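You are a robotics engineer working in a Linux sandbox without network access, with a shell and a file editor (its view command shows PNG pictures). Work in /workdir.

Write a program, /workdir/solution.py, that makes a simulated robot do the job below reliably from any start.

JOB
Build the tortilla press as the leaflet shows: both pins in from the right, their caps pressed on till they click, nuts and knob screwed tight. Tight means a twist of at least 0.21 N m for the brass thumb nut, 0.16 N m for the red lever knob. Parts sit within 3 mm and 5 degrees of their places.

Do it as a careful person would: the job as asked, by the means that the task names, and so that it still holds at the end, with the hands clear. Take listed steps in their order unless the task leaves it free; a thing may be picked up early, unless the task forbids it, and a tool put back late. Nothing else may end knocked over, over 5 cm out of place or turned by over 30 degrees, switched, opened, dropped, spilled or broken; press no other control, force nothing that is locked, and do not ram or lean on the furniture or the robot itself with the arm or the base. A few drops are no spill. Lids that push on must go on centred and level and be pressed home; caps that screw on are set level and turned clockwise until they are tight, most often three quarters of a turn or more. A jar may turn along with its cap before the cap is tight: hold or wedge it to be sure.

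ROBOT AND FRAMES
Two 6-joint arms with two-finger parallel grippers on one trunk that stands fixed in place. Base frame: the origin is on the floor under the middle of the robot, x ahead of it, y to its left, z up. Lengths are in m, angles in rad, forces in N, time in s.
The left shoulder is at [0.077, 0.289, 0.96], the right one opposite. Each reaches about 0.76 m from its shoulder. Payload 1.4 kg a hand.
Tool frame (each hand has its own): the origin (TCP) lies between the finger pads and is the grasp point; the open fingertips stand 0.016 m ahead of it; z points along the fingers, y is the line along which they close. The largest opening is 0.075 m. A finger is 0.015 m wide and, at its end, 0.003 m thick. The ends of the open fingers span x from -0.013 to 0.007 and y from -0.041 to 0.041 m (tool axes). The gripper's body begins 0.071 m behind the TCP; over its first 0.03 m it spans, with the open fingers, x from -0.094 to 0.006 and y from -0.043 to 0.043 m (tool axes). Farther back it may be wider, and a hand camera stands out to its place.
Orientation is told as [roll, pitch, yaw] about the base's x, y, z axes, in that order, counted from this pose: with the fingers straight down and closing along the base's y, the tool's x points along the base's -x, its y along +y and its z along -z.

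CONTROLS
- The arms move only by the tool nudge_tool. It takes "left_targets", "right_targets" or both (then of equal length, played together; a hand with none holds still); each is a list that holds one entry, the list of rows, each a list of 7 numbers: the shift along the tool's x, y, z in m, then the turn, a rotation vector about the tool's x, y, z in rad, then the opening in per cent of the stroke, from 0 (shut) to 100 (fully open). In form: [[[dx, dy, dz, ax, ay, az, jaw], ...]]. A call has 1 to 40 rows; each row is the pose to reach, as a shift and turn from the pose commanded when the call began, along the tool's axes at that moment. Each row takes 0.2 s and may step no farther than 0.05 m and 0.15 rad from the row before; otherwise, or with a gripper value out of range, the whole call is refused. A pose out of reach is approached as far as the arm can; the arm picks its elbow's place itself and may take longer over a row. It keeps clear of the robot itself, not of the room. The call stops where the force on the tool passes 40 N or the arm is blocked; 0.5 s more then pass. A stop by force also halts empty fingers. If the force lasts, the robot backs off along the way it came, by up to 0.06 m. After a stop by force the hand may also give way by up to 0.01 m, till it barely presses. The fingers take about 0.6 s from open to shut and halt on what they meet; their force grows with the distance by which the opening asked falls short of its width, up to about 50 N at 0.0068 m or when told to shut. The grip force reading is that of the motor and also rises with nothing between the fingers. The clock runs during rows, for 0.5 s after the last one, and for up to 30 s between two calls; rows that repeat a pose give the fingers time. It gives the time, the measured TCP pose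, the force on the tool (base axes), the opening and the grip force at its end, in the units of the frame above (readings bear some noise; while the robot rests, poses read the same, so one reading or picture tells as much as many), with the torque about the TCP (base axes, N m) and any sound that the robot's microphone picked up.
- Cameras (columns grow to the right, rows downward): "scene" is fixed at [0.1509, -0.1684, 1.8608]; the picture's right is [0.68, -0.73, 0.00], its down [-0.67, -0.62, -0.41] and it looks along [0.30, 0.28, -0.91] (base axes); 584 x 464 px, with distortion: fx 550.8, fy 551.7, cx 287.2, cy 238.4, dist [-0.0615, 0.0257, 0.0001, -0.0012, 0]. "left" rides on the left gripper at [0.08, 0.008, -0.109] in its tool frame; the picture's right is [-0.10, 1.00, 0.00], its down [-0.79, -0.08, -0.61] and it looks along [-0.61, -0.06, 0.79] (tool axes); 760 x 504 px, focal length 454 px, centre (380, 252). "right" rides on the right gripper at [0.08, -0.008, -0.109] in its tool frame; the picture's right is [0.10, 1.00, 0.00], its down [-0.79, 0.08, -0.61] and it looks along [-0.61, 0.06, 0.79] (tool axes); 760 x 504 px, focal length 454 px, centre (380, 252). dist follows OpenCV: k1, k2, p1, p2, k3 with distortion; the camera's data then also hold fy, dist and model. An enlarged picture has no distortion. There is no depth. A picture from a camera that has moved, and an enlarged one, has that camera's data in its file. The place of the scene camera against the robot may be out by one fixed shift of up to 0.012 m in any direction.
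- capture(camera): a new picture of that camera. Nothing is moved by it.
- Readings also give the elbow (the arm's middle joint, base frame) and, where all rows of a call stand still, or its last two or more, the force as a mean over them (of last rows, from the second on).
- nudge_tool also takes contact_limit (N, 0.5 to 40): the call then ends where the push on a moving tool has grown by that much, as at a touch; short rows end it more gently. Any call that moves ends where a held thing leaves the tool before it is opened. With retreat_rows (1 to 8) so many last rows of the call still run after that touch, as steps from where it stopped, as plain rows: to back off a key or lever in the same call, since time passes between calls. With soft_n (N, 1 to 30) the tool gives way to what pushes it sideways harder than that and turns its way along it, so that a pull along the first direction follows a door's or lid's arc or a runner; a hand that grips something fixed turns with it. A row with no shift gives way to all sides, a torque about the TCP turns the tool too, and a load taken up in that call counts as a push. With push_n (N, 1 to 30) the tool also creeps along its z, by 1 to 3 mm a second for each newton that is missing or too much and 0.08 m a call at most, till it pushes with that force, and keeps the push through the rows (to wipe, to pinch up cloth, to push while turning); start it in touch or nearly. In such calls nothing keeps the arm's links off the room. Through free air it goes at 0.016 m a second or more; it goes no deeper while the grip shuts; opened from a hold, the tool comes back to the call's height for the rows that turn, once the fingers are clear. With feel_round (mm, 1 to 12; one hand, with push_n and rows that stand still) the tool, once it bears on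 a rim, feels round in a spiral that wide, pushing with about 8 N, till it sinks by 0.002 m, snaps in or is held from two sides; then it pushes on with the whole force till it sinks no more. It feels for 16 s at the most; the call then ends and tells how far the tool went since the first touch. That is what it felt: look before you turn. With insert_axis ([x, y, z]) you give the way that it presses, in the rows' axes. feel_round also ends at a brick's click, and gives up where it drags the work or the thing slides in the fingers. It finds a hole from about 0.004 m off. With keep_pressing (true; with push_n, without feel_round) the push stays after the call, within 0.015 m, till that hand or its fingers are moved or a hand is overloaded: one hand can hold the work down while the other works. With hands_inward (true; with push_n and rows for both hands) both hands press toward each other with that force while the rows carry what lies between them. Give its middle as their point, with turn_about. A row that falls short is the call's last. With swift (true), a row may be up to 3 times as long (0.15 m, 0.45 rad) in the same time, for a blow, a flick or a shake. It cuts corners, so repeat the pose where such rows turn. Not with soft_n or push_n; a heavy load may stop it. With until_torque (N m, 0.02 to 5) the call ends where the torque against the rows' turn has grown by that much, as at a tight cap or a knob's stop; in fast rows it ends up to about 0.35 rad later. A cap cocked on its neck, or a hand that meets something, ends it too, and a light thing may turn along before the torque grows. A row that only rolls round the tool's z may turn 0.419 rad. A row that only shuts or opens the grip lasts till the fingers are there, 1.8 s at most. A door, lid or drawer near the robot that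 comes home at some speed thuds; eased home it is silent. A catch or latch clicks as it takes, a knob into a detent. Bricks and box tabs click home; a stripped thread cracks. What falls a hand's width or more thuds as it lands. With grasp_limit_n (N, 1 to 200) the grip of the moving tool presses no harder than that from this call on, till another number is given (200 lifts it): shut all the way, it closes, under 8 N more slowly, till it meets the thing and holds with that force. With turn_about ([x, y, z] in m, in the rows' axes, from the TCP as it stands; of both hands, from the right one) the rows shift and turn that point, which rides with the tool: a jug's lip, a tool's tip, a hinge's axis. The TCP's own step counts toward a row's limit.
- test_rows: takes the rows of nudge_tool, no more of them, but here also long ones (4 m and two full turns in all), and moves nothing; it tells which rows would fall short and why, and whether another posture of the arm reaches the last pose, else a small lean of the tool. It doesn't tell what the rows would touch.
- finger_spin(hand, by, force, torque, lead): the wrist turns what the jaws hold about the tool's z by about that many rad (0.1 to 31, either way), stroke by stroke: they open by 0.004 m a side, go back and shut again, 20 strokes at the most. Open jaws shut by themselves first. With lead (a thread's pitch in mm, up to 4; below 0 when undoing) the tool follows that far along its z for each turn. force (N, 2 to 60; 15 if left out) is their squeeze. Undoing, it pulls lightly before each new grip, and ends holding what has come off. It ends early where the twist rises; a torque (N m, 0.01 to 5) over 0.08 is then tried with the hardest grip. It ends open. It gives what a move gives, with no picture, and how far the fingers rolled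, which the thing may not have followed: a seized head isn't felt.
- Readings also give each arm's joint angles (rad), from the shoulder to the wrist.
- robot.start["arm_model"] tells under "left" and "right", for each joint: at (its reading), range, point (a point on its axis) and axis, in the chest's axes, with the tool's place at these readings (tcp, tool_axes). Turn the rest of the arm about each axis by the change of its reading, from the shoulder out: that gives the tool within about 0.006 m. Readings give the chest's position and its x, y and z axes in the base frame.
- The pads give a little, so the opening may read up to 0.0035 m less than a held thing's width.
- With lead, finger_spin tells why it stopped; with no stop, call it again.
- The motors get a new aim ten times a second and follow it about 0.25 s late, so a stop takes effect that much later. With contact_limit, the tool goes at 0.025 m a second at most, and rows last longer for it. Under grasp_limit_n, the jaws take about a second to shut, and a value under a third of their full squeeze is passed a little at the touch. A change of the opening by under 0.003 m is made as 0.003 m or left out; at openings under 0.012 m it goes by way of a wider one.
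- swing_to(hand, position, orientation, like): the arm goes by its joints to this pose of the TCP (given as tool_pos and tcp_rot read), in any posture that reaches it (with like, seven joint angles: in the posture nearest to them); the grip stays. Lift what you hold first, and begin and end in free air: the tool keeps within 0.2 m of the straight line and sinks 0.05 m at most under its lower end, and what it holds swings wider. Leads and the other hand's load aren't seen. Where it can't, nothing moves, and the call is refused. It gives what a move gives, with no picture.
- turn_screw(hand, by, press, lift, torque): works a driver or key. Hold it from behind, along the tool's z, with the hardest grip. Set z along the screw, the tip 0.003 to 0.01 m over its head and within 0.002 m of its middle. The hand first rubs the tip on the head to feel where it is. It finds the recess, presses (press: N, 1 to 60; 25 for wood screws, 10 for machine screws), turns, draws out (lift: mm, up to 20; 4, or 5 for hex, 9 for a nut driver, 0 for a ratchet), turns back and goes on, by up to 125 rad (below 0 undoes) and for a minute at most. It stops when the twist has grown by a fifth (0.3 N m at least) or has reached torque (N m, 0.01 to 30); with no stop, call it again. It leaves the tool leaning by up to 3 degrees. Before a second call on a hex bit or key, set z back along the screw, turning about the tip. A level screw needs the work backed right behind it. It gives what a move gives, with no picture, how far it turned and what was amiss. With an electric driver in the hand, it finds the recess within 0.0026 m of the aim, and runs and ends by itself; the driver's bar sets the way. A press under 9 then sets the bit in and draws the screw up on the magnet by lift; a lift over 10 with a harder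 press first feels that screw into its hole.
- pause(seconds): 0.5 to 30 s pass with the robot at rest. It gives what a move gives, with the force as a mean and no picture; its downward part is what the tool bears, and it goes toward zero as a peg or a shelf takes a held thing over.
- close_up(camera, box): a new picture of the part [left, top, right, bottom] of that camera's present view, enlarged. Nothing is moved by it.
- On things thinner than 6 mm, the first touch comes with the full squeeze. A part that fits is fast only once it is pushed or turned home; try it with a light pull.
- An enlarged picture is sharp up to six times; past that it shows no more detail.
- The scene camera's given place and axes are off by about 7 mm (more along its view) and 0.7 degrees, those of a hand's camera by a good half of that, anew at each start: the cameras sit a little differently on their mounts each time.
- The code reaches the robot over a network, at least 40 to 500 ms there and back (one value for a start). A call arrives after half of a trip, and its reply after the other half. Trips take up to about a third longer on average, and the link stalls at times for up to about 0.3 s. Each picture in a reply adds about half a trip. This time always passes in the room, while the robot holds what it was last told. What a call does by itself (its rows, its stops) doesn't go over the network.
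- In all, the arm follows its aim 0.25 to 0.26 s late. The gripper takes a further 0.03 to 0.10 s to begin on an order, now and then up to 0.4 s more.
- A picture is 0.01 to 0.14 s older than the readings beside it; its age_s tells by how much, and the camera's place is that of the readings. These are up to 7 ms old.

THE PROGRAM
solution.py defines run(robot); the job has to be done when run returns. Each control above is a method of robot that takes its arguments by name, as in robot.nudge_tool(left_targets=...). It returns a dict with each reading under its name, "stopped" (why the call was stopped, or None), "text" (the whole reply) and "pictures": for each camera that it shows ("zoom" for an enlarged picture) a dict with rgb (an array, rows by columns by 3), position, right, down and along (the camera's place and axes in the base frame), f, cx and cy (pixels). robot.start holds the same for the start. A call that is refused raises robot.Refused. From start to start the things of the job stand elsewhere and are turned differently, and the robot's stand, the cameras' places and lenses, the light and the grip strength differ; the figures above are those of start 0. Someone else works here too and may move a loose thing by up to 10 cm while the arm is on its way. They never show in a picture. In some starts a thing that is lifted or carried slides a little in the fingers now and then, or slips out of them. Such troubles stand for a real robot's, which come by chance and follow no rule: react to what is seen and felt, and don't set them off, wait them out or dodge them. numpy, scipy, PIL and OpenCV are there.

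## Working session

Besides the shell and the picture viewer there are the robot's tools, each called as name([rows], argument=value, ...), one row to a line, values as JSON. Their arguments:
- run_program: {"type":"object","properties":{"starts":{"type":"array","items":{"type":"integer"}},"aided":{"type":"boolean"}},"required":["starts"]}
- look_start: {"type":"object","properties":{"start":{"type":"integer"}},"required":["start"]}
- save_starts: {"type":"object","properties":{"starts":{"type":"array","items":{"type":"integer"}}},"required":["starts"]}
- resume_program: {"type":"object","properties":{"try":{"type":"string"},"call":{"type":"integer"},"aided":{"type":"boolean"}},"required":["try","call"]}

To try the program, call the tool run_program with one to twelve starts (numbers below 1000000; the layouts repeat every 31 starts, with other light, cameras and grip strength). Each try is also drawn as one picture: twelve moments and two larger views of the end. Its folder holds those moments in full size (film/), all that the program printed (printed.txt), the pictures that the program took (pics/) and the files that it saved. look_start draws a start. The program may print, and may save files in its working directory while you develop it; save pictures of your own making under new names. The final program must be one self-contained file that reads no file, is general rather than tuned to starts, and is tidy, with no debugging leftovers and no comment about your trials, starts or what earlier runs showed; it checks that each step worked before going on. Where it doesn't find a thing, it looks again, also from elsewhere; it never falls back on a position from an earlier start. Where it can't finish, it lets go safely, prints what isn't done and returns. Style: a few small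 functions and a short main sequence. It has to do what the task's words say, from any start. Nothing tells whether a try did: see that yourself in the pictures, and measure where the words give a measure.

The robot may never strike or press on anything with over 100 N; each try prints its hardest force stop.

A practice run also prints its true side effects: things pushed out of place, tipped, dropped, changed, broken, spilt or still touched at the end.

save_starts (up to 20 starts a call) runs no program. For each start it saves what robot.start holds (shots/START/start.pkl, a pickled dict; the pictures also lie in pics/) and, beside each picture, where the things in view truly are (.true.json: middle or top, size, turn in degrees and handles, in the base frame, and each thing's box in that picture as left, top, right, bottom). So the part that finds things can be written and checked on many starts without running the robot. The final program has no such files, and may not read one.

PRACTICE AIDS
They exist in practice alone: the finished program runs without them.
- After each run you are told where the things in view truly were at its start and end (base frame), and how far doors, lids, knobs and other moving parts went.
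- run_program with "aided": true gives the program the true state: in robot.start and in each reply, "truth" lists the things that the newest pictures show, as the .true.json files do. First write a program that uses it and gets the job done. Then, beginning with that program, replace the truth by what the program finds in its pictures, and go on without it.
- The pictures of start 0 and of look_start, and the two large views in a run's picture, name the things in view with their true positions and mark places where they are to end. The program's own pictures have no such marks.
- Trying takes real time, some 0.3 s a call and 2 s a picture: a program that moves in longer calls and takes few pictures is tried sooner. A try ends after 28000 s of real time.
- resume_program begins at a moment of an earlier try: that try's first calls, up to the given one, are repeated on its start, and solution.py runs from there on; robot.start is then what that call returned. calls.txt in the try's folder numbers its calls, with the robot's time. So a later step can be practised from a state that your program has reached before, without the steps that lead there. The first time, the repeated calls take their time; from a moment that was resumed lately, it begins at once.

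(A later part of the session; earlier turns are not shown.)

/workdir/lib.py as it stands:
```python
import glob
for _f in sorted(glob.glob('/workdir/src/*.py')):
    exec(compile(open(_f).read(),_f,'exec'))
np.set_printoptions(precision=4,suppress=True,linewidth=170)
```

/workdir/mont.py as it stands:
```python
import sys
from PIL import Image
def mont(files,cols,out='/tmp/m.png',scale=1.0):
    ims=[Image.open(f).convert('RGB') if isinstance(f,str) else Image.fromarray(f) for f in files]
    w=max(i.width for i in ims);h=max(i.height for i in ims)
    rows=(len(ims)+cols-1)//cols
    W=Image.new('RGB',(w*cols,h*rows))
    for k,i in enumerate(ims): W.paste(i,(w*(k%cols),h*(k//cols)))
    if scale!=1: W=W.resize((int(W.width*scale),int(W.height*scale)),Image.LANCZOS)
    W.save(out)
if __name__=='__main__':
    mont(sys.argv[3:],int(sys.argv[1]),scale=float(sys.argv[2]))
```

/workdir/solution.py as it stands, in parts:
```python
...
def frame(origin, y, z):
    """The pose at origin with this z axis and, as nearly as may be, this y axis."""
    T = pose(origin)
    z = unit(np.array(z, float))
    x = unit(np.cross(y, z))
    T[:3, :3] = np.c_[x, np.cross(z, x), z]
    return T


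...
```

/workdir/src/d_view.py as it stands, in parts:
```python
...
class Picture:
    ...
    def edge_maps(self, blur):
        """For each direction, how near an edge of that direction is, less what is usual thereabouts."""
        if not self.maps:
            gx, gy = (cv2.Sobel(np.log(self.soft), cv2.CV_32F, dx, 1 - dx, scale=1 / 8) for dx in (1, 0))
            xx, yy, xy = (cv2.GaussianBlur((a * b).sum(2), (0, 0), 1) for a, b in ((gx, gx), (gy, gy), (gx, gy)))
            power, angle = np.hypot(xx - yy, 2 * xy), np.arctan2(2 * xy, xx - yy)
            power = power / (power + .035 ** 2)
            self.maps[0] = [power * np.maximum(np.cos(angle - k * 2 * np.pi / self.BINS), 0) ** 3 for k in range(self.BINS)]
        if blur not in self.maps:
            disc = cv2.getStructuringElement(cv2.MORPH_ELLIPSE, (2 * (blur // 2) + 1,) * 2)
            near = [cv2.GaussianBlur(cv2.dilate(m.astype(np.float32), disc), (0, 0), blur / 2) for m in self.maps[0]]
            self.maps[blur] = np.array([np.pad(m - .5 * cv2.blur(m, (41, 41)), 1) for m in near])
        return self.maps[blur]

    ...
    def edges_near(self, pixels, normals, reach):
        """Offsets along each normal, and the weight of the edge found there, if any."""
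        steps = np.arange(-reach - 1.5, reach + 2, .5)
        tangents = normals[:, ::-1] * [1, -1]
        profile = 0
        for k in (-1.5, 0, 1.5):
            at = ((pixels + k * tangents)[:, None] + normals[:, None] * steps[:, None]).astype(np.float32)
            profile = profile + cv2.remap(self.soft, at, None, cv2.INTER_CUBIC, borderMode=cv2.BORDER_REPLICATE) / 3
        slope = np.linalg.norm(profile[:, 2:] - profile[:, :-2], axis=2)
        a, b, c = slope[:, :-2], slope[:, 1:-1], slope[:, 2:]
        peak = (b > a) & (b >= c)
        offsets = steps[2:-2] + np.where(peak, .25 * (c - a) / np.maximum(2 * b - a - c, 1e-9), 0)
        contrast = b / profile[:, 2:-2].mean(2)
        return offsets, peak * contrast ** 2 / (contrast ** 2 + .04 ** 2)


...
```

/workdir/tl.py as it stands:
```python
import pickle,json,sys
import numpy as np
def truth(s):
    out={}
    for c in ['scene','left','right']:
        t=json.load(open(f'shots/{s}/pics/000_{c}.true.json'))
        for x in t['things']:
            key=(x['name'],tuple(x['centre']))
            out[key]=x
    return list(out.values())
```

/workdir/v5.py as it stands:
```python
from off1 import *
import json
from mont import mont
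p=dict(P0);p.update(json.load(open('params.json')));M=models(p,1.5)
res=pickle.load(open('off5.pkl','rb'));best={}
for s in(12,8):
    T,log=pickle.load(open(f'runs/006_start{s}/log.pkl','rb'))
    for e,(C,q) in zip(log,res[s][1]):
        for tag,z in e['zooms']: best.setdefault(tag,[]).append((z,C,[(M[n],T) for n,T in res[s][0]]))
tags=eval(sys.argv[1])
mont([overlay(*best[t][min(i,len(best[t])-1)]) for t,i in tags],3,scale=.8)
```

```bash
cd /workdir; mkdir -p old; cp -r src old/src0; mv fing.py fing2.py kin0.py off*.py off*.pkl med.pkl v5.py pmodels.py exp_collect.py exp_press.py old/; rm src/*.py
cat > src/a_geom.py <<'E'
"""Builds the tortilla press with two soft arms, guided by the cameras on their hands.

Models of the parts are fitted to the edges in each picture. One Kalman filter holds the poses of the
parts together with the errors of the arms and cameras. Grasps, regrasps and paths are planned on it.
"""
from itertools import product

import cv2
import numpy as np
from scipy.linalg import block_diag
from scipy.spatial import ConvexHull
from scipy.spatial.transform import Rotation

X, Y, Z = np.eye(3)
MM, DEG = .001, np.pi / 180
TABLE, BOARD = .74, .748
RANDOM = np.random.default_rng(0)


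class Trouble(Exception):
    """A step did not work out."""


# ---------------------------------------------------------------- poses

def norm(v):
    return np.linalg.norm(v, axis=-1)


def unit(v):
    return v / np.maximum(norm(v), 1e-12)[..., None]


def wrap(angle):
    return (angle + np.pi) % (2 * np.pi) - np.pi


def pose(shift=(0, 0, 0), turn=(0, 0, 0)):
    T = np.eye(4)
    T[:3, :3] = cv2.Rodrigues(np.array(turn, float))[0]
    T[:3, 3] = shift
    return T


def frame(origin, y, z):
    """The pose at origin with this z axis and, as nearly as may be, this y axis."""
    z = unit(np.array(z, float))
    x = unit(np.cross(y, z))
    T = np.tile(np.eye(4), x.shape[:-1] + (1, 1))
    T[..., :3, :] = np.stack(np.broadcast_arrays(x, np.cross(z, x), z, origin), axis=-1)
    return T


def spin(axis, angles, about=(0, 0, 0)):
    """The turn about an axis through a point, for each of the angles."""
    K = np.zeros((4, 4))
    K[:3] = np.c_[np.cross(np.eye(3), axis), np.cross(about, axis)]
    angles = np.asarray(angles)[..., None, None]
    return np.eye(4) + np.sin(angles) * K + (1 - np.cos(angles)) * (K @ K)


def inv(T):
    return np.linalg.inv(T)


def place(T, points):
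    points = np.asarray(points)
    return points @ T[..., :3, :3].swapaxes(-1, -2) + (T[..., None, :3, 3] if points.ndim > 1 else T[..., :3, 3])


def twist(T):
    return np.r_[T[:3, 3], Rotation.from_matrix(T[:3, :3]).as_rotvec()]


def nudged(T, change):
    return T @ pose(change[:3], change[3:])


def line(A, B, steps):
    return np.array([nudged(A, twist(inv(A) @ B) * k / steps) for k in range(1, steps + 1)])


def adjoint(T):
    R = T[:3, :3]
    return np.block([[R, np.cross(np.eye(3), T[:3, 3]) @ R], [0 * R, R]])


def spread(shift, turn):
    """The covariance of a pose, from standard deviations in mm and degrees."""
    return np.diag(np.r_[np.broadcast_to(shift, 3) * MM, np.broadcast_to(turn, 3) * DEG] ** 2)


DOWN = frame([0, 0, 0], Y, -Z)

E
cat > src/b_kin.py <<'E'

# ---------------------------------------------------------------- arm kinematics
# Joint angles count from the posture with the upper arm upright and the tool straight down.

SHOULDER = {"left": np.array([.06, .3, .96]), "right": np.array([.06, -.3, .96])}
MOUNT = {"left": pose([.08, .008, -.109], [-.49679, -.54725, 1.60224]),
         "right": pose([.08, -.008, -.109], [-.53427, -.48408, 1.41584])}
POINTS = np.array([[0, 0, 0], [.02, 0, 0], [.02, 0, .264], [.265, 0, .324], [.265, 0, .25], [.265, 0, .2147]])
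AXES = np.array([Z, Y, Y, Y, X, Z])
LIMITS = np.array([[-2.5, 2.5], [-1.536, 2.059], [-1.536, 1.483], [-3.107, -.035], [-1.536, 1.536], [-2.059, 2.059]])
LIMITS[3] += np.pi / 2 - 0 * LIMITS[3]
TOOL = pose([.221, 0, .0837]) @ DOWN
WRIST = place(inv(TOOL), POINTS[4])
MASSES = [0, 1.2, .9, .45, .4, .7]
CENTRES = np.array([[0, 0, 0], [.02, 0, .13], [.14, 0, .31], [.28, 0, .29], [.265, 0, .24], [.265, 0, .17]])
STIFFNESS = np.array([370, 370, 370, 14, 14, 13.])
FRICTION = np.array([.7, 1.3, .7, 3, 3.5, 3.5]) * 1e-3


def links(side, q):
    """The motion of each of the six links away from the rest posture."""
    chain = [pose(SHOULDER[side])]
    for j in range(6):
        chain.append(chain[-1] @ spin(AXES[j], q[..., j], POINTS[j]))
    return chain[1:]


def tool_pose(side, q):
    return links(side, q)[5] @ TOOL


def joint_twists(side, q):
    """For each joint, how it moves the tool: shift at the base's origin, then turn."""
    chain = links(side, q)
    axes = np.stack([T[..., :3, :3] @ axis for T, axis in zip(chain, AXES)], axis=-2)
    points = np.stack([place(T, point) for T, point in zip(chain, POINTS)], axis=-2)
    return np.concatenate([np.cross(points, axes), axes], axis=-1)


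def wrench(point, force):
    return np.concatenate(np.broadcast_arrays(force, np.cross(point, force)), axis=-1)


def own_torques(side, q):
    """The torque that the arm's own weight puts on each joint."""
    weights = [wrench(place(T, c), -9.81 * m * Z) for T, c, m in zip(links(side, q), CENTRES, MASSES)]
    return (joint_twists(side, q) * np.cumsum(weights[::-1], axis=0)[::-1]).sum(1)


def joints_for(side, T):
    """The elbow-up joint angles for tool poses, and how far the elbow is from stretched."""
    x, y, z = np.moveaxis(place(T, WRIST) - SHOULDER[side], -1, 0)
    q1 = np.arctan2(y, x)
    R = spin(Z, -q1) @ T @ DOWN
    pitch = np.arctan2(R[..., 0, 2], R[..., 2, 2])
    r, h = np.hypot(x, y) - .02 + .074 * np.sin(pitch), z + .074 * np.cos(pitch)
    upper, fore = .264, np.hypot(.245, .06)
    bend = np.arccos(np.clip((r * r + h * h - upper ** 2 - fore ** 2) / (2 * upper * fore), -1, 1))
    q2 = np.arctan2(r, h) - np.arctan2(fore * np.sin(bend), upper + fore * np.cos(bend))
    q3 = bend - np.arctan2(.245, .06)
    q5, q6 = -np.arcsin(np.clip(R[..., 1, 2], -1, 1)), np.arctan2(R[..., 1, 0], R[..., 1, 1])
    return np.stack([q1, q2, q3, wrap(pitch - q2 - q3), q5, q6], axis=-1)


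def room(q):
    """How far the joints stay from the nearest limit."""
    return np.minimum(q - LIMITS[:, 0], LIMITS[:, 1] - q).min(-1)

E
python - <<'E'
import numpy as np
REST = np.array([0, 0, 1, 1, 1, 0]) * np.pi / 2
L= np.array([[-2.583, 3.019], [-1.536, 2.059], [.035, 3.054], [-1.536, 1.536], [.035, 3.107], [-2.059, 2.059]])
print(L-REST[:,None], np.arctan2(.245,.06))
E
```

```text
[[-2.583       3.019     ]
 [-1.536       2.059     ]
 [-1.53579633  1.48320367]
 [-3.10679633 -0.03479633]
 [-1.53579633  1.53620367]
 [-2.059       2.059     ]] 1.3306253189347235
```

```bash
cd /workdir; python - <<'E'
s=open('src/b_kin.py').read()
s=s.replace("LIMITS[3] += np.pi / 2 - 0 * LIMITS[3]\n","").replace("[-1.536, 1.483]","[-1.08, 1.483]").replace('''"""The elbow-up joint angles for tool poses, and how far the elbow is from stretched."""''','''"""The elbow-up joint angles for tool poses; those out of reach give a stretched elbow."""''')
open('src/b_kin.py','w').write(s)
E
cat > src/c_shape.py <<'E'

# ---------------------------------------------------------------- shapes, their outlines and what they hide

class Shape:
    """Boxes (low, high, bevel), rods (axis, end, length, radius, bevels), other convex solids (corners),
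    rims of holes or drawn rings (axis, middle, radius, facing) and plain edges (from, to), all in mm."""

    def __init__(self, boxes=(), rods=(), hulls=(), rings=(), edges=(), grain=8):
        solids = [list(product(*zip(low, high))) for low, high, _ in boxes]
        solids += [rod_corners(*rod[:4]) for rod in rods] + list(hulls)
        solids = [ConvexHull(np.array(corners) * MM) for corners in solids]
        self.planes = [np.unique(solid.equations.round(7), axis=0) for solid in solids]
        self.slack = [(.3 * np.max(part[-1]) + .3) * MM for part in (*boxes, *rods)] + [0] * len(hulls)
        self.corners = np.concatenate([solid.points for solid in solids])
        self.middle = (self.corners.min(0) + self.corners.max(0)) / 2
        self.radius = norm(self.corners - self.middle).max()
        self.skin = np.concatenate([surface(solid, grain * MM) for solid in solids])
        rows = [row for box in boxes for row in box_edges(*box)] + [row for rod in rods for row in rod_edges(*rod)]
        rows += [circle(*ring, flat=True) for ring in rings] + [plain_edge(*np.array(ends)) for ends in edges]
        if rows:
            self.at, self.along, self.n1, self.n2, self.bevel, self.flank = map(np.concatenate, zip(*rows))

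    def outline(self, eye):
        """Points and directions of the edges that face the eye."""
        view = unit(eye - self.at)
        faces = ((self.n1 * view).sum(1) > .04).astype(int) + ((self.n2 * view).sum(1) > .04)
        across, out = unit(np.cross(self.along, view)), unit(self.n1 + self.n2)
        way = np.where((faces == 2)[:, None], out, across * np.sign((across * out).sum(1))[:, None])
        way = np.where((self.flank == 0)[:, None], way, across * self.flank[:, None])
        keep = (faces > 0) | (self.flank != 0)
        return (self.at + way * self.bevel[:, None])[keep], self.along[keep]

    def hides(self, points, eye):
        """Which of the points lie behind this shape."""
        hidden = np.zeros(len(points), bool)
        for planes, slack in zip(self.planes, self.slack):
            a = planes[:, :3] @ points.T + planes[:, 3:] + slack
            b = planes[:, :3] @ eye[:, None] + planes[:, 3:] + slack
            t = a / (a - b + 1e-12)
            hidden |= np.where(a > b, t, 0).max(0, initial=0) < np.where(a < b, t, 1).min(0, initial=1)
        return hidden

    def distance(self, points):
        """About how far each point lies outside the shape."""
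        return np.min([(planes[:, :3] @ points.T + planes[:, 3:]).max(0) for planes in self.planes], axis=0)


def surface(solid, step):
    points = []
    for corners in solid.points[solid.simplices]:
        n = int(norm(corners - np.roll(corners, 1, 0)).max() / step * 1.5) + 1
        shares = np.array([(i, j, n - i - j) for i in range(n + 1) for j in range(n + 1 - i)]) / n
        points.append(shares @ corners)
    points = np.concatenate([solid.points, *points])
    return points[np.unique(np.round(points / step), axis=0, return_index=True)[1]]


def rod_corners(k, end, length, r):
    return place(spin(np.eye(3)[k], np.arange(16) * np.pi / 8), np.outer([0, length], np.eye(3)[k])
                 + np.eye(3)[k - 1] * r).reshape(-1, 3) + end


def stations(low, high, step=3):
    n = max(3, round((high - low) / step))
    return low + (np.arange(n) + .5) * (high - low) / n


def edge_row(at, along, n1, n2, bevel=0, flank=0):
    """Points on an edge, the faces that meet there and its rounding; a flank is an edge from every side."""
    vectors = [np.broadcast_to(v, at.shape) for v in (along, n1, n2)]
    return [at * MM, *vectors, np.full(len(at), bevel * MM), np.full(len(at), flank)]


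def plain_edge(a, b):
    return edge_row(a + np.outer(stations(0, norm(b - a), 1.5), unit(b - a)), unit(b - a), X, X, flank=1)


def box_edges(low, high, bevel):
    ends = np.array([low, high], float) + [[bevel], [-bevel]]
    for k, a, b in np.ndindex(3, 2, 2):
        along, u, v = np.roll(np.eye(3), -k, axis=0)
        at = np.outer(stations(*ends[:, k]), along) + ends[a] * u + ends[b] * v
        yield edge_row(at, along, u * (2 * a - 1), v * (2 * b - 1), bevel)


def circle(k, middle, r, facing, bevel=0, flat=False):
    axis, u, v = np.roll(np.eye(3), -k, axis=0)
    angles = stations(0, 2 * np.pi, min(3 / r, .2))
    radial = np.outer(np.cos(angles), u) + np.outer(np.sin(angles), v)
    at = middle + radial * (r - bevel) - axis * facing * bevel
    return edge_row(at, np.cross(axis, radial), axis * facing if flat else radial, axis * facing, bevel)


def rod_edges(k, end, length, r, bevels):
    axis, (first, last) = np.eye(3)[k], np.broadcast_to(bevels, 2)
    at = end + np.outer(stations(first, length - last, 1.5), axis)
    return [circle(k, np.array(end), r, -1, first), circle(k, end + axis * length, r, 1, last),
            edge_row(at, axis, X, X, r, 1), edge_row(at, axis, X, X, r, -1)]


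def finger(s):
    sections = [(15, -5.5, 1.9), (-13.5, -30, 6.5), (-52, -65, 22)]
    corners = [[(6.5, 0, z), (6.5, s * thick, z), (front, 0, z), (front, s * thick / 2, z)]
               for z, front, thick in sections]
    outer = [(6.36, s * 1.89, 13), (6.52, s * 6.46, -13.46), (6.88, s * 22.13, -51.69)]
    return Shape(hulls=[corners[0] + corners[1], corners[1] + corners[2],
                        list(product((-96, 7), (0, s * 22), (-72, -52)))],
                 edges=[outer[:2], outer[1:], [(-6.12, s * -.85, 13.07), (-51.03, s * 1.78, -36.92)]], grain=7)


FINGERS = {1: finger(1), -1: finger(-1)}
PALM = Shape([((-96, -48, -90), (7, 48, -71), 0)], [(2, (-44, 0, -200), 112, 31, 0)], grain=18,
             hulls=[[*product((-20,), (-12, 12), (-175, -135)), *product((70, 96), (-22, 22), (-128, -112))]])
LENS = Shape([((64, -24, -126), (96, 24, -93), 0)], grain=14)
LIMBS = {1: Shape(rods=[(2, (20, 0, -30), 335, 48, 0)], grain=35),
         2: Shape(hulls=[[*rod_corners(0, (-20, 0, 264), 40, 46), *rod_corners(0, (265, 0, 324), 40, 42)]], grain=35),
         3: Shape([((230, -42, 215), (305, 42, 360), 0)], grain=30)}

E
cat > src/d_parts.py <<'E'

# ---------------------------------------------------------------- the parts
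# Sizes in mm. Each part goes into its place along its own -z; on the press, x points to the hinge, y to the left.

class Kind:
    def __init__(self, shape, paint, mass=0., sites=(), rests=(np.eye(4),), entry=0, is_round=False, twin=False):
        """A site is a point to grip, the axis to close along and the width there. The entry is how far
        from its place the part first meets its mate. A twin looks the same after half a turn."""
        self.shape, self.paint, self.mass, self.rests = shape, np.array(paint), mass, rests
        self.sites, self.entry, self.is_round = sites, entry * MM, is_round
        turns = np.arange(24) * 15 * DEG if is_round else [0, np.pi] if twin else [0]
        self.likes = spin(Z, turns)
        cloud = RANDOM.uniform(shape.corners.min(0), shape.corners.max(0), (6000, 3))
        inside = cloud[shape.distance(cloud) < 0]
        self.centre = inside.mean(0) * [not is_round, not is_round, 1]
        self.core = inside[shape.distance(inside) < -.0015][:40]


def lying(height, tilt=90):
    return pose([0, 0, height * MM], Y * tilt * DEG)


def pin(length, mass):
    shape = Shape(rods=[(2, (0, 0, 0), 15.8, 9.3, .6), (2, (0, 0, 2.7 - length), length - 1.7, 3.9, 0)],
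                  rings=[(2, (0, 0, -length), 2.3, -1)])
    return Kind(shape, STEEL, mass, [((0, 0, 8), Y, 18.6)], [lying(16)], length, is_round=True)


DARK, LIGHT, STEEL, RED, BRASS = (.62, .5), (.38, .75), (.1, .12), (1.3, .1), (.25, 1.3)
BOTH = (-1, 1)
BASE = Kind(Shape(
    [((-132, -85, 0), (111.8, 85, 30.3), 2), ((107.4, -63, 29), (114.9, 63, 41.8), .5),
     ((83.2, 62, 29), (114.9, 85, 54), .5), ((83.2, -85, 29), (114.9, -62, 54), .5)],
    [(2, (-110, 68 * s, 29), 34.5, 3.9, 0) for s in BOTH],
    rings=[(1, (95, y * s, 42.1), 4.6, out * s) for s in BOTH for y, out in ((85, 1), (62, -1))]
    + [(2, (-110, 68 * s, 64.2), 3, 1) for s in BOTH] + [(2, (0, 0, 30.3), 70, 1)]), DARK)
PLATE = Kind(Shape(
    [((-79.5, -80, 0), (80.1, 80, 22), 1.5), ((-75.1, -20, 19), (65.4, 20, 39.8), 1.5),
     ((77, -61.1, 2.7), (88, 61.1, 20.7), .3)],
    [(1, (95, -61.1, 12.1), 122.2, 11.5, .3)] + [(2, (x, 0, 39), 12.2, 3.85, 0) for x in (12.1, 40.1)],
    rings=[(1, (95, 61.1 * s, 12.1), 4.4, s) for s in BOTH] + [(2, (x, 0, 52.2), 2.8, 1) for x in (12.1, 40.1)]),
    DARK, .45, [((8, 0, 31), Y, 40)], entry=22)
BLOCK = Kind(Shape([((-27, -18, 0), (27, 18, 21.7), .5)], rings=[(2, (14 * s, 0, 21.7), 4.7, 1) for s in BOTH]),
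             LIGHT, .03, [((0, 0, 11), Y, 36), ((0, 0, 11), X, 54)], entry=12.4, twin=True)
FORK = Kind(Shape(
    [((-20, -85, 0), (20, 85, 12), .5), ((4.7, -17, 11), (17.8, 17, 61.8), .5),
     ((-17.8, 15.8, 11), (17.8, 30, 93.2), .5), ((-17.8, -30, 11), (17.8, -15.8, 93.2), .5)],
    rings=[(1, (0, y * s, 75.5), 4.6, out * s) for s in BOTH for y, out in ((30, 1), (15.8, -1))]
    + [(2, (0, 68 * s, 12), 4.7, 1) for s in BOTH]),
    LIGHT, .12, [((0, 0, 80), Y, 60)] + [((0, 23 * s, 80), X, 35.6) for s in BOTH], entry=34)
LEVER = Kind(Shape(
    [((7.8, -14.8, -12.1), (249.6, 14.8, 12.1), 1.5)],
    [(1, (0, -14.8, 0), 29.6, 12.9, .3), (2, (228.7, 0, 11), 14.5, 3.9, 0)],
    rings=[(1, (0, 14.8 * s, 0), 4.5, s) for s in BOTH] + [(2, (228.7, 0, 26.2), 3, 1)]),
    DARK, .12, [((x, 0, 0), Y, 29.6) for x in (120, 85, 155)], [pose(Z * .0125)], entry=31)
LONG_PIN, SHORT_PIN = pin(184.7, .1), pin(74.5, .06)
CAP = Kind(Shape(rods=[(2, (0, 0, 0), 19.1, 9, 0), (2, (0, 0, 18), 4.1, 5.9, 0)], rings=[(2, (0, 0, 0), 4.2, -1)]),
           RED, .005, [((0, 0, 11), Y, 18)], [lying(9), np.eye(4)], entry=14.6, is_round=True)
NUT = Kind(Shape(rods=[(2, (0, 0, 0), 9, 8.9, .3), (2, (0, 0, 8), 12.2, 13.8, .3)],
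                 rings=[(2, (0, 0, 20.2), 4.2, 1), (2, (0, 0, 0), 4.2, -1)]),
           BRASS, .05, [((0, 0, 14), Y, 27.4)], [np.eye(4), lying(13.4), lying(20.2, 180)], entry=22, is_round=True)
KNOB = Kind(Shape(rods=[(2, (0, 0, 0), 17, 10, .3), (2, (0, 0, 15.8), 25.4, 17, (5, 7.4))],
                  rings=[(2, (0, 0, 0), 4.2, -1)]),
            RED, .03, [((0, 0, 27), Y, 34)], [lying(15, 85), np.eye(4)], entry=14, is_round=True)

E
cat > src/e_view.py <<'E'

# ---------------------------------------------------------------- pictures

class Picture:
    BINS = 8

    def __init__(self, data, camera):
        self.rgb, self.f, self.centre = data["rgb"], data["f"], np.array([data["cx"], data["cy"]])
        self.size = np.array(self.rgb.shape[1::-1])
        self.camera, self.maps = camera, {}
        self.soft = cv2.GaussianBlur(self.rgb.astype(np.float32) + 30, (0, 0), .8)

    def project(self, points):
        return points[..., :2] / np.maximum(points[..., 2:], .01) * self.f + self.centre

    def inside(self, pixels):
        return ((pixels > 3) & (pixels < self.size - 4)).all(-1)

    def index(self, pixels):
        at = np.clip(pixels + 1.5, 0, self.size + 1).astype(int)
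        return at[..., 1], at[..., 0]

    def edge_maps(self, blur):
        """For each direction, how near an edge of that direction is, less what is usual thereabouts."""
        if 0 not in self.maps:
            gx, gy = (cv2.Sobel(np.log(self.soft), cv2.CV_32F, dx, 1 - dx, scale=1 / 8) for dx in (1, 0))
            xx, yy, xy = (cv2.GaussianBlur((a * b).sum(2), (0, 0), 1) for a, b in ((gx, gx), (gy, gy), (gx, gy)))
            power, angle = np.hypot(xx - yy, 2 * xy), np.arctan2(2 * xy, xx - yy)
            power = 120 * power / (power + .035 ** 2)
            self.maps[0] = [np.uint8(power * np.maximum(np.cos(angle - k * 2 * np.pi / self.BINS), 0) ** 3)
                            for k in range(self.BINS)]
        if blur not in self.maps:
            disc = cv2.getStructuringElement(cv2.MORPH_ELLIPSE, (2 * (blur // 2) + 1,) * 2)
            near = [cv2.GaussianBlur(cv2.dilate(m, disc), (0, 0), blur / 2) for m in self.maps[0]]
            self.maps[blur] = np.array([np.pad(np.int8(m) - np.int8(cv2.blur(m, (41, 41)) // 2), 1) for m in near])
        return self.maps[blur]

    def edge_score(self, pixels, tangents, blur):
        k = np.round(np.arctan2(tangents[..., 0], -tangents[..., 1]) * self.BINS / np.pi).astype(int) % self.BINS
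        return self.edge_maps(blur)[(k, *self.index(pixels))].mean(-1) / 120

    def paint_score(self, pixels, paint):
        """How well the colours at these pixels agree with a paint (logs of red over green and green over blue)."""
        if tuple(paint) not in self.maps:
            miss = (-np.diff(np.log(np.maximum(self.soft - 22, 1)), axis=2) - paint) / (.17 + .2 * paint)
            self.maps[tuple(paint)] = np.pad(np.uint8(255 * np.exp(-.5 * (miss ** 2).sum(2))), 1)
        return self.maps[tuple(paint)][self.index(pixels)].mean(-1) / 255

    def edges_near(self, pixels, normals, reach=5):
        """Offsets along each normal, and the weight of the edge found there, if any."""
        steps = np.arange(-reach - 1.5, reach + 2, .5)
        profile = 0
        for k in (-1.5, 0, 1.5):
            at = (pixels + k * normals[:, ::-1] * [1, -1])[:, None] + normals[:, None] * steps[:, None]
            profile += cv2.remap(self.soft, np.float32(at), None, cv2.INTER_CUBIC, borderMode=cv2.BORDER_REPLICATE) / 3
        slope = norm(profile[:, 2:] - profile[:, :-2])
        a, b, c = slope[:, :-2], slope[:, 1:-1], slope[:, 2:]
        peak = (b > a) & (b >= c)
        offsets = steps[2:-2] + np.where(peak, .25 * (c - a) / np.maximum(2 * b - a - c, 1e-9), 0)
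        contrast = b / profile[:, 2:-2].mean(2)
        return offsets, peak * contrast ** 2 / (contrast ** 2 + .04 ** 2)


def unhidden(points, eye, solids):
    """Which points the eye sees past the solids, each a shape and its pose."""
    free = np.ones(len(points), bool)
    for shape, T in solids:
        to_middle = place(T, shape.middle) - eye
        near = free & (norm(np.cross(unit(points - eye), to_middle)) < shape.radius)
        if near.any():
            free[near] = ~shape.hides(place(inv(T), points[near]), place(inv(T), eye))
    return free


class Edges:
    """The visible edges of a shape in a picture, and how they move with a change of its pose."""

    def __init__(self, picture, shape, T, solids):
        eye, seen = picture.camera[:3, 3], inv(picture.camera) @ T
        at, along = shape.outline(place(inv(T), eye))
        p = place(seen, at)
        tangents = (picture.project(place(seen, at + along * 1e-4)) - picture.project(p)) * 1e4
        keep = picture.inside(picture.project(p)) & (p[:, 2] > .03) & (norm(tangents) * p[:, 2] > .25 * picture.f)
        keep[keep] = unhidden(place(T, at[keep]), eye, [(shape, T), *solids])
        self.at, p, self.tangents = at[keep], p[keep], unit(tangents[keep])
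        self.pixels, self.normals, self.scale = picture.project(p), self.tangents[:, ::-1] * [1, -1], picture.f / p[:, 2]
        rates = ((self.normals @ np.eye(2, 3) - np.outer((self.normals * p[:, :2]).sum(1) / p[:, 2], Z))
                 * self.scale[:, None]) @ seen[:3, :3]
        self.rates = np.c_[rates, np.cross(self.at, rates)]
        self.seen = seen


def swarm(score, members, blurs, elite=40):
    """Breeds the members toward a better score, on ever sharper edge maps."""
    least = members.std(0) * .015
    for blur in blurs:
        best = members[np.argsort(-score(members, blur))[:elite]]
        steps = (best[RANDOM.integers(0, elite, 700)] - best[RANDOM.integers(0, elite, 700)]) * .45
        members = np.r_[best, best[RANDOM.integers(0, elite, 700)] + steps + RANDOM.normal(size=steps.shape) * least]
    return members[0]


def rough_fit(picture, edges, prior):
    """The change of pose, drawn from the prior, that best lays the edges on those of the picture."""
    pick = RANDOM.permutation(len(edges.at))[:220]
    root = np.linalg.cholesky(prior + np.eye(6) * 1e-12)
    at = edges.at[pick]
    moves = np.array([np.broadcast_to(axis, at.shape) for axis in np.eye(3)] + [np.cross(axis, at) for axis in np.eye(3)])
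    p = place(edges.seen, at)
    flow = (picture.project(p + 1e-4 * moves @ edges.seen[:3, :3].T) - edges.pixels[pick]) * 1e4
    flow = np.float32(root.T @ flow.reshape(6, -1))
    doubt = np.sqrt(np.mean(np.sum((edges.rates[pick] @ root) ** 2, axis=1)))

    def score(members, blur):
        pixels = np.float32(edges.pixels[pick]) + (np.float32(members) @ flow).reshape(len(members), -1, 2)
        return picture.edge_score(pixels, edges.tangents[pick], blur) - .003 * (members ** 2).sum(1)

    blurs = [blur for blur in (14, 8, 8, 4, 4) if blur < 2 * doubt] + [2, 2]
    return root @ swarm(score, RANDOM.normal(size=(500 * len(blurs), 6)), blurs)


class Fit:
    """A shape fitted to a picture, starting from a pose and the covariance of that pose."""

    def __init__(self, picture, shape, T, prior, solids):
        self.change, self.share, self.count, self.pose = np.zeros(6), 0., 0, T
        weight = inv(prior + np.eye(6) * 1e-12)
        for width in (None, 2, 1.3, 1):
            edges = Edges(picture, shape, nudged(T, self.change), solids)
            if len(edges.at) < 20:
                self.share = 0.
                return
            if width is None:
                self.change = rough_fit(picture, edges, prior)
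            else:
                self.refine(picture, edges, weight, width)
        self.pose = nudged(T, self.change)

    def refine(self, picture, edges, weight, width):
        offsets, strengths = picture.edges_near(edges.pixels, edges.normals)
        width = width * np.maximum(1, edges.scale[:, None] * .3 * MM)
        trust = min(.25, 40 / len(offsets)) / (.4 ** 2 + (edges.scale * .2 * MM) ** 2)
        step = np.zeros(6)
        for _ in range(6):
            likely = strengths * np.exp(-.5 * ((offsets - (edges.rates @ step)[:, None]) / width) ** 2)
            total = likely.sum(1) + 1e-9
            found, matched = (likely * offsets).sum(1) / total, total / (total + .25)
            weighted = edges.rates.T * matched * trust
            self.info = weighted @ edges.rates
            self.pull = weighted @ found + self.info @ self.change
            step = np.linalg.solve(self.info + weight, self.pull) - self.change
        self.change = self.change + step
        self.share, self.count, self.edges = matched.mean(), len(matched), edges


def candidates(picture, kind, rest, allowed):
    """Poses on the table at which the part's top edges and colour best agree with the picture."""
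    to_camera = inv(picture.camera)
    rest = pose(-place(rest, kind.shape.middle) * [1, 1, 0]) @ rest
    eye = place(inv(rest), Z * 9)
    at, along = kind.shape.outline(eye)
    pick = RANDOM.permutation(np.flatnonzero(~kind.shape.hides(at, eye) & (abs(along @ rest[2, :3]) < .9)))[:90]
    points = place(rest, np.r_[at[pick], at[pick] + along[pick] * MM, kind.core[:12]])

    def poses(members):
        T = spin(Z, members[:, 2])
        T[:, :2, 3], T[:, 2, 3] = members[:, :2], BOARD - .003
        return T

    def score(members, blur):
        pixels = picture.project(place(np.float32(to_camera @ poses(members)), np.float32(points)))
        first, second, core = np.split(pixels, [len(pick), 2 * len(pick)], axis=1)
        return picture.edge_score(first, second - first, blur) + .25 * picture.paint_score(core, kind.paint)

    members = RANDOM.uniform([.15, -.5, -np.pi], [.8, .8, np.pi], (200000, 3))
    core = picture.project(place(to_camera @ poses(members), points[-6:]))
    members = members[(picture.paint_score(core, kind.paint) > .2) & allowed(members[:, :2])][:15000]
    steps = np.array([.004, .004, .004 / kind.shape.radius])
    for blur, kept in ((8, 60), (8, 30), (4, 15), (4, 8), (2, 3)):
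        if len(members):
            best = distinct(members[np.argsort(-score(members, blur))], steps * 3, kept)
            members = np.r_[best, (best + RANDOM.normal(size=(60, *best.shape)) * steps * blur / 8).reshape(-1, 3)]
    return poses(members[:3]) @ rest


def distinct(ranked, apart, count):
    best = []
    while len(ranked) and len(best) < count:
        best.append(ranked[0])
        ranked = ranked[(abs(wrap(ranked - ranked[0])) > apart).any(1)]
    return np.array(best)

E
cat > /tmp/t0.py <<'E'
import time;t=time.time()
from lib import *
print(time.time()-t)
for n in 'BASE PLATE BLOCK FORK LEVER LONG_PIN SHORT_PIN CAP NUT KNOB'.split():
    k=globals()[n];print(n,len(k.shape.skin),len(k.shape.at),len(k.core),k.centre,k.shape.radius)
print([len(s.skin) for s in (FINGERS[1],PALM,LENS,*LIMBS.values())])
q=np.array([.3,.5,-.2,-.9,.4,1.])
print(joints_for('left',tool_pose('left',q)),own_torques('left',q),room(q))
print(joints_for('left',tool_pose('left',np.array([q,q*.5]))))
E
python /tmp/t0.py
```

```text
0.2998020648956299
BASE 1995 1521 40 [-0.0061  0.0009  0.0162] 0.15320889334500135
PLATE 1670 1400 40 [0.0062 0.0007 0.0137] 0.12531703794775872
BLOCK 110 210 40 [0.0003 0.     0.0108] 0.0342158223633453
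FORK 721 950 40 [ 0.001  -0.0004  0.03  ] 0.09897757321737083
LEVER 610 659 40 [ 0.1218 -0.0004  0.    ] 0.13335727389235277
LONG_PIN 50 419 40 [ 0.     -0.     -0.0642] 0.09933629749492376
SHORT_PIN 36 273 40 [ 0.    -0.    -0.012] 0.044776444700310905
CAP 44 187 40 [ 0.     -0.      0.0103] 0.014251403439661655
NUT 76 214 40 [ 0.     -0.      0.0119] 0.0171011695506477
KNOB 108 205 40 [ 0.     -0.      0.0251] 0.02670880004792428
[372, 246, 42, 114, 105, 50]
[ 0.3  0.5 -0.2 -0.9  0.4  1. ] [ 0.      9.6329  5.8572  0.8964 -0.1892  0.    ] 0.865
[[ 0.3   0.5  -0.2  -0.9   0.4   1.  ]
 [ 0.15  0.25 -0.1  -0.45  0.2   0.5 ]]
```

```bash
cd /workdir; python - <<'E'
s=open('src/c_shape.py').read()
s=s.replace("+ [0] * len(hulls)","+ [-MM] * len(hulls)")
s=s.replace("""        self.corners = np.concatenate([solid.points for solid in solids])
""","""        self.corners = np.concatenate([solid.points for solid in solids] + [np.array(ends) * MM for ends in edges])
""")
s=s.replace("""        self.skin = np.concatenate([surface(solid, grain * MM) for solid in solids])
""","""        self.skin = np.concatenate([surface(solid, grain * MM) for solid in solids] or [self.corners])
""")
a=s.index("def finger(s):");b=s.index("PALM =")
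s=s[:a]+'''def finger(s):
    tip, waist, root = ([(6.5, 0, z), (6.5, s * thick, z), (front, 0, z), (front, s * thick / 2, z)]
                        for z, front, thick in ((15, -5.5, 1.9), (-13.5, -30, 6.5), (-52, -65, 22)))
    return Shape(hulls=[tip + waist, waist + root, list(product((-96, 7), (0, s * 22), (-72, -52)))], grain=7)


def finger_edges(s):
    back = [(6.36, s * 1.89, 13), (6.52, s * 6.46, -13.46), (6.88, s * 22.13, -51.69)]
    return Shape(edges=[back[:2], back[1:], [(-6.12, s * -.85, 13.07), (-51.03, s * 1.78, -36.92)]])


BOTH = (-1, 1)
TIP = .015
FINGER, FINGER_EDGES = ({s: make(s) for s in BOTH} for make in (finger, finger_edges))
'''+s[b:]
open('src/c_shape.py','w').write(s)
s=open('src/d_parts.py').read()
s=s.replace("BOTH = (-1, 1)\n","")
open('src/d_parts.py','w').write(s)
E
cat > src/f_arm.py <<'E'

# ---------------------------------------------------------------- what is believed about parts and arms

class Belief:
    """The covariance of a Kalman filter, whose members keep their own means."""

    def __init__(self):
        self.cov, self.members = np.zeros((0, 0)), []

    def add(self, member, cov):
        first = len(self.cov)
        self.cov = block_diag(self.cov, cov)
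        self.members.append(member)
        return slice(first, len(self.cov))

    def fade(self, slot, keep, cov):
        self.cov[slot] *= keep
        self.cov[:, slot] *= keep
        self.cov[slot, slot] += cov

    def update(self, rates, info, pull):
        cross = self.cov @ rates.T
        gain = cross @ inv(np.eye(len(info)) + info @ rates @ cross)
        self.cov -= gain @ info @ cross.T
        self.cov = (self.cov + self.cov.T) / 2
        for member in self.members:
            member.correct((gain @ pull)[member.slot])


class Thing:
    """Something with a pose, counted from its parent (a part or a hand) or else from the robot's base."""

    def __init__(self, belief, name, kind=None):
        self.belief, self.name, self.kind = belief, name, kind
        self.parent, self.local, self.sure = None, None, False
        self.slot = belief.add(self, np.zeros((6, 6)))

    @property
    def pose(self):
        return self.parent.pose @ self.local if self.parent else self.local

    @property
    def middle(self):
        return place(self.pose, self.kind.shape.middle)

    def rates(self):
        rates = self.parent.rates() if self.parent else np.zeros((6, len(self.belief.cov)))
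        rates[:, self.slot] += adjoint(self.pose)
        return rates

    def correct(self, change):
        if self.local is not None:
            self.local = nudged(self.local, change)

    def attach(self, parent, T, cov=np.zeros((6, 6))):
        self.parent, self.local = parent, inv(parent.pose) @ T if parent else T
        self.belief.fade(self.slot, 0, cov)

    def doubt(self, shift, turn, axes=None):
        self.belief.fade(self.slot, 1, part_spread(self.kind, self.pose, shift, turn, axes))


def part_spread(kind, T, shift, turn, axes=None):
    """Doubt about a part's pose, given in some axes (or the base's, at its middle), in the part's own axes."""
    A = adjoint(inv(T) @ (pose(place(T, kind.shape.middle)) if axes is None else axes))
    A[5] *= not kind.is_round
    return A @ spread(shift, turn) @ A.T


def hand_solids(T, width):
    return [(PALM, T), (LENS, T)] + [(FINGER[s], T @ pose(s * width / 2 * Y)) for s in BOTH]


def arm_solids(side, q, width):
    chain = links(side, q)
    return hand_solids(chain[5] @ TOOL, width) + [(shape, chain[j]) for j, shape in LIMBS.items()]


class Arm:
    """Each joint truly stands off its reading by an offset, a flex under torque, backlash and a changing rest."""
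    ERRORS = np.array([[0] * 6, [0, 1.1, .2, 8, 8, 8], [1.2, 0, 0, 1.5, 2, .8], [0] * 6]) * 1e-3
    DOUBTS = np.array([[22, 14, 10, 28, 28, 55], [.5, .4, .6, 3, 5, 3], [.7, .3, .3, 1.5, 1.5, 1], [1.2, 1.2, 1.5, 3, 3, 3]]) * 1e-3

    def __init__(self, robot, side, belief):
        self.robot, self.side, self.belief = robot, side, belief
        self.errors, self.slot = self.ERRORS.copy(), belief.add(self, np.diag(self.DOUBTS.ravel() ** 2))
        self.q, self.way, self.trim, self.push, self.outside = None, *np.zeros((4, 6))
        self.held, self.carrying = None, False
        self.read(robot.start)
        self.command, self.adrift, self.jaw = tool_pose(side, self.q), True, self.width
        self.camera = Thing(belief, "camera")
        self.camera.attach(self, self.pose @ MOUNT[side], spread([2.8, 2.8, 3.8], .25))

    def read(self, reply):
        T = pose(reply[self.side + "_tool_pos"], Rotation.from_euler("xyz", reply[self.side + "_tcp_rot"]).as_rotvec())
        q = joints_for(self.side, T @ DOWN)
        if self.q is not None:
            keep = np.exp(-norm(q - self.q) / .25)
            self.errors[3] *= keep
            self.belief.fade(slice(self.slot.stop - 6, self.slot.stop), keep, np.diag(self.DOUBTS[3] ** 2) * (1 - keep ** 2))
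        self.q, self.width, self.reply = q, reply[self.side + "_grip_width"], reply
        self.factors = self.error_factors(q, self.outside)
        self.correct(np.zeros(24))

    def error_factors(self, q, outside):
        torques = own_torques(self.side, q) + outside
        return np.array([np.ones(6), torques, np.clip(torques / .1 - self.way, -1, 1), np.ones(6)])

    def correct(self, change):
        self.errors += change.reshape(4, 6)
        self.joints = self.q + (self.errors * self.factors).sum(0)
        self.pose = tool_pose(self.side, self.joints)

    def rates(self):
        rates = np.zeros((6, len(self.belief.cov)))
        rates[:, self.slot] = np.tile(joint_twists(self.side, self.joints).T, 4) * self.factors.ravel()
        return rates

    def room(self, T):
        return room(joints_for(self.side, T) - self.errors[0])

    def solids(self):
        return arm_solids(self.side, self.joints, self.width)

    def picture(self, focus=None):
        """A new picture, enlarged round a point if that is far off."""
        depth = place(inv(self.camera.pose), focus) if focus is not None else np.zeros(3)
        if depth[2] < .19:
            self.read(self.robot.capture(camera=self.side))
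            return Picture(self.reply["pictures"][self.side], self.camera.pose)
        size = np.array([760, 504])
        half = size / 2 * max(.15 / depth[2], .25)
        middle = np.clip(size / 2 + 453.5 * depth[:2] / depth[2], half, size - half)
        self.read(self.robot.close_up(camera=self.side, box=np.r_[middle - half, middle + half].round().astype(int).tolist()))
        return Picture(self.reply["pictures"]["zoom"], self.camera.pose)

    def aims(self, path, push):
        """The commands that bring the soft joints truly along a path, under the load and a growing push."""
        aims = []
        for k, (before, q) in enumerate(zip([self.joints, *path], path), 1):
            load = -(self.push + (push - self.push) * k / len(path))
            if self.carrying:
                centre = place(tool_pose(self.side, q) @ self.held.local, self.held.kind.centre)
                load = load + wrench(centre, -9.81 * self.held.kind.mass * Z)
            self.way = np.where(abs(q - before) > 7e-4, np.sign(q - before), self.way)
            self.outside = joint_twists(self.side, q) @ load
            reading = q - (self.errors * self.error_factors(q, self.outside)).sum(0)
            aims.append(reading - self.outside / STIFFNESS + FRICTION * self.way + self.trim)
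        self.push = push
        return tool_pose(self.side, np.array(aims))

    def follow(self, path, jaw=None, push=np.zeros(6), rest=1, **stops):
        """Goes along a path of joint angles, one a row; jaw is the opening at its end, or for each row."""
        aims = self.aims(path, push)
        jaws = np.broadcast_to(self.jaw if jaw is None else jaw, len(aims))
        rows = []
        for before, aim, self.jaw in zip([self.command, *aims], aims, jaws):
            step = twist(inv(before) @ aim)
            rows += [(T, self.jaw) for T in line(before, aim, int(max(norm(step[:3]) / .045, norm(step[3:]) / .14)) + 1)]
        rows += rows[-1:] * rest
        while rows:
            now, rows = rows[:40], rows[40:]
            targets = [[*twist(inv(self.command) @ T).tolist(), float(np.clip(jaw / .00075, 0, 100))] for T, jaw in now]
            self.read(self.robot.nudge_tool(**{self.side + "_targets": [targets]}, **stops))
            self.command = now[-1][0]
            if self.reply["stopped"]:
                self.command, self.adrift = tool_pose(self.side, self.q), True
                return False
        return True

    def move(self, T, speed=.02, **how):
        """Goes straight to a pose, at so many metres a row."""
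        step = twist(inv(self.pose) @ T)
        steps = int(max(norm(step[:3]) / speed, norm(step[3:]) / (5 * speed))) + 1
        return self.follow(joints_for(self.side, line(self.pose, T, steps)), **how)

    def settle(self, T, point=(0, 0, .01), within=.5 * MM, **how):
        """Goes to a pose and trims the command till a point of the tool has truly got there."""
        for _ in range(5):
            self.move(T, **how)
            miss = norm(place(self.pose, point) - place(T, point))
            if miss < within and norm(twist(inv(T) @ self.pose)[3:]) < .012:
                break
            self.trim = np.clip(self.trim + .8 * (joints_for(self.side, T) - self.joints), -.06, .06)
        return miss

    def anchor(self):
        """In free air, makes the commanded pose known again."""
        T = self.command @ DOWN
        self.read(self.robot.swing_to(hand=self.side, position=T[:3, 3].tolist(), like=list(self.reply[self.side + "_joint angles"]),
                                      orientation=Rotation.from_matrix(T[:3, :3]).as_euler("xyz").tolist()))
        self.adrift = False

E
cat > tpaint.py <<'E'
from lib import *
import pickle
from tl import truth
KINDS={'press base':BASE,'pressing plate':PLATE,'pressure block':BLOCK,'lever fork':FORK,'press lever':LEVER,'long pin':LONG_PIN,'short pin':SHORT_PIN,'red pin cap':CAP,'brass thumb nut':NUT,'red lever knob':KNOB}
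def from_truth(t):
    k=KINDS[t['name']];yaw=t['yaw']*DEG
    if not k.is_round: R=pose(turn=Z*(yaw+np.pi/2))
    elif k in(LONG_PIN,SHORT_PIN): R=pose(turn=Z*(yaw-np.pi/2))@pose(turn=Y*np.pi/2)
    elif k is CAP: R=pose(turn=Z*(yaw-np.pi/2))@pose(turn=Y*np.pi/2)
    elif k is NUT: R=pose(turn=Y*t['tilt']*DEG)
    else: R=pose(turn=Z*yaw)@pose(turn=Y*85*DEG)
    return k,pose(t['centre'])@R@pose(-k.shape.middle)
if __name__=='__main__':
  out={}
  for s in range(16):
    d=pickle.load(open(f'shots/{s}/start.pkl','rb'))
    T=[(t['name'],*from_truth(t)) for t in truth(s) if t['name'] in KINDS]
    for side in('left','right'):
        p=d['pictures'][side];pic=Picture(p,frame(p['position'],p['down'],p['along']))
        L=-np.diff(np.log(np.maximum(pic.soft-22,1)),axis=2)
        for n,k,P in T:
            u=pic.project(place(inv(pic.camera)@P,k.core))
            if k in(BASE,PLATE,LEVER,FORK):
                ok=pic.inside(u)&(u[:,1]<200)
                if ok.sum()>10: out.setdefault(n,[]).append(np.r_[s,np.median(L[u[ok,1].astype(int),u[ok,0].astype(int)],0)])
  for n,v in out.items(): print(n,np.array(v).round(2).tolist())
E
python tpaint.py
```

```text
press base [[1.0, 0.3199999928474426, 0.20999999344348907], [3.0, 0.36000001430511475, 0.28999999165534973], [4.0, 0.38999998569488525, 0.2800000011920929], [5.0, 0.3499999940395355, 0.23999999463558197], [9.0, 0.3400000035762787, 0.15000000596046448], [10.0, 0.3400000035762787, 0.23000000417232513], [11.0, 0.36000001430511475, 0.25], [12.0, 0.38999998569488525, 0.36000001430511475], [14.0, 0.4000000059604645, 0.30000001192092896], [14.0, 0.4399999976158142, 0.36000001430511475]]
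pressing plate [[1.0, 0.36000001430511475, 0.3100000023841858], [3.0, 0.3700000047683716, 0.38999998569488525], [5.0, 0.3799999952316284, 0.36000001430511475], [10.0, 0.28999999165534973, 0.23000000417232513], [12.0, 0.41999998688697815, 0.4699999988079071], [14.0, 0.38999998569488525, 0.3100000023841858]]
press lever [[4.0, 0.3100000023841858, 0.14000000059604645]]
```

```bash
cd /workdir; python - <<'E'
import pickle
from mont import mont
ims=[pickle.load(open(f'shots/{s}/start.pkl','rb'))['pictures']['left' if s%2 else 'right']['rgb'] for s in range(16)]
mont(ims,4,scale=.5)
E
```

```text
(no output)
```

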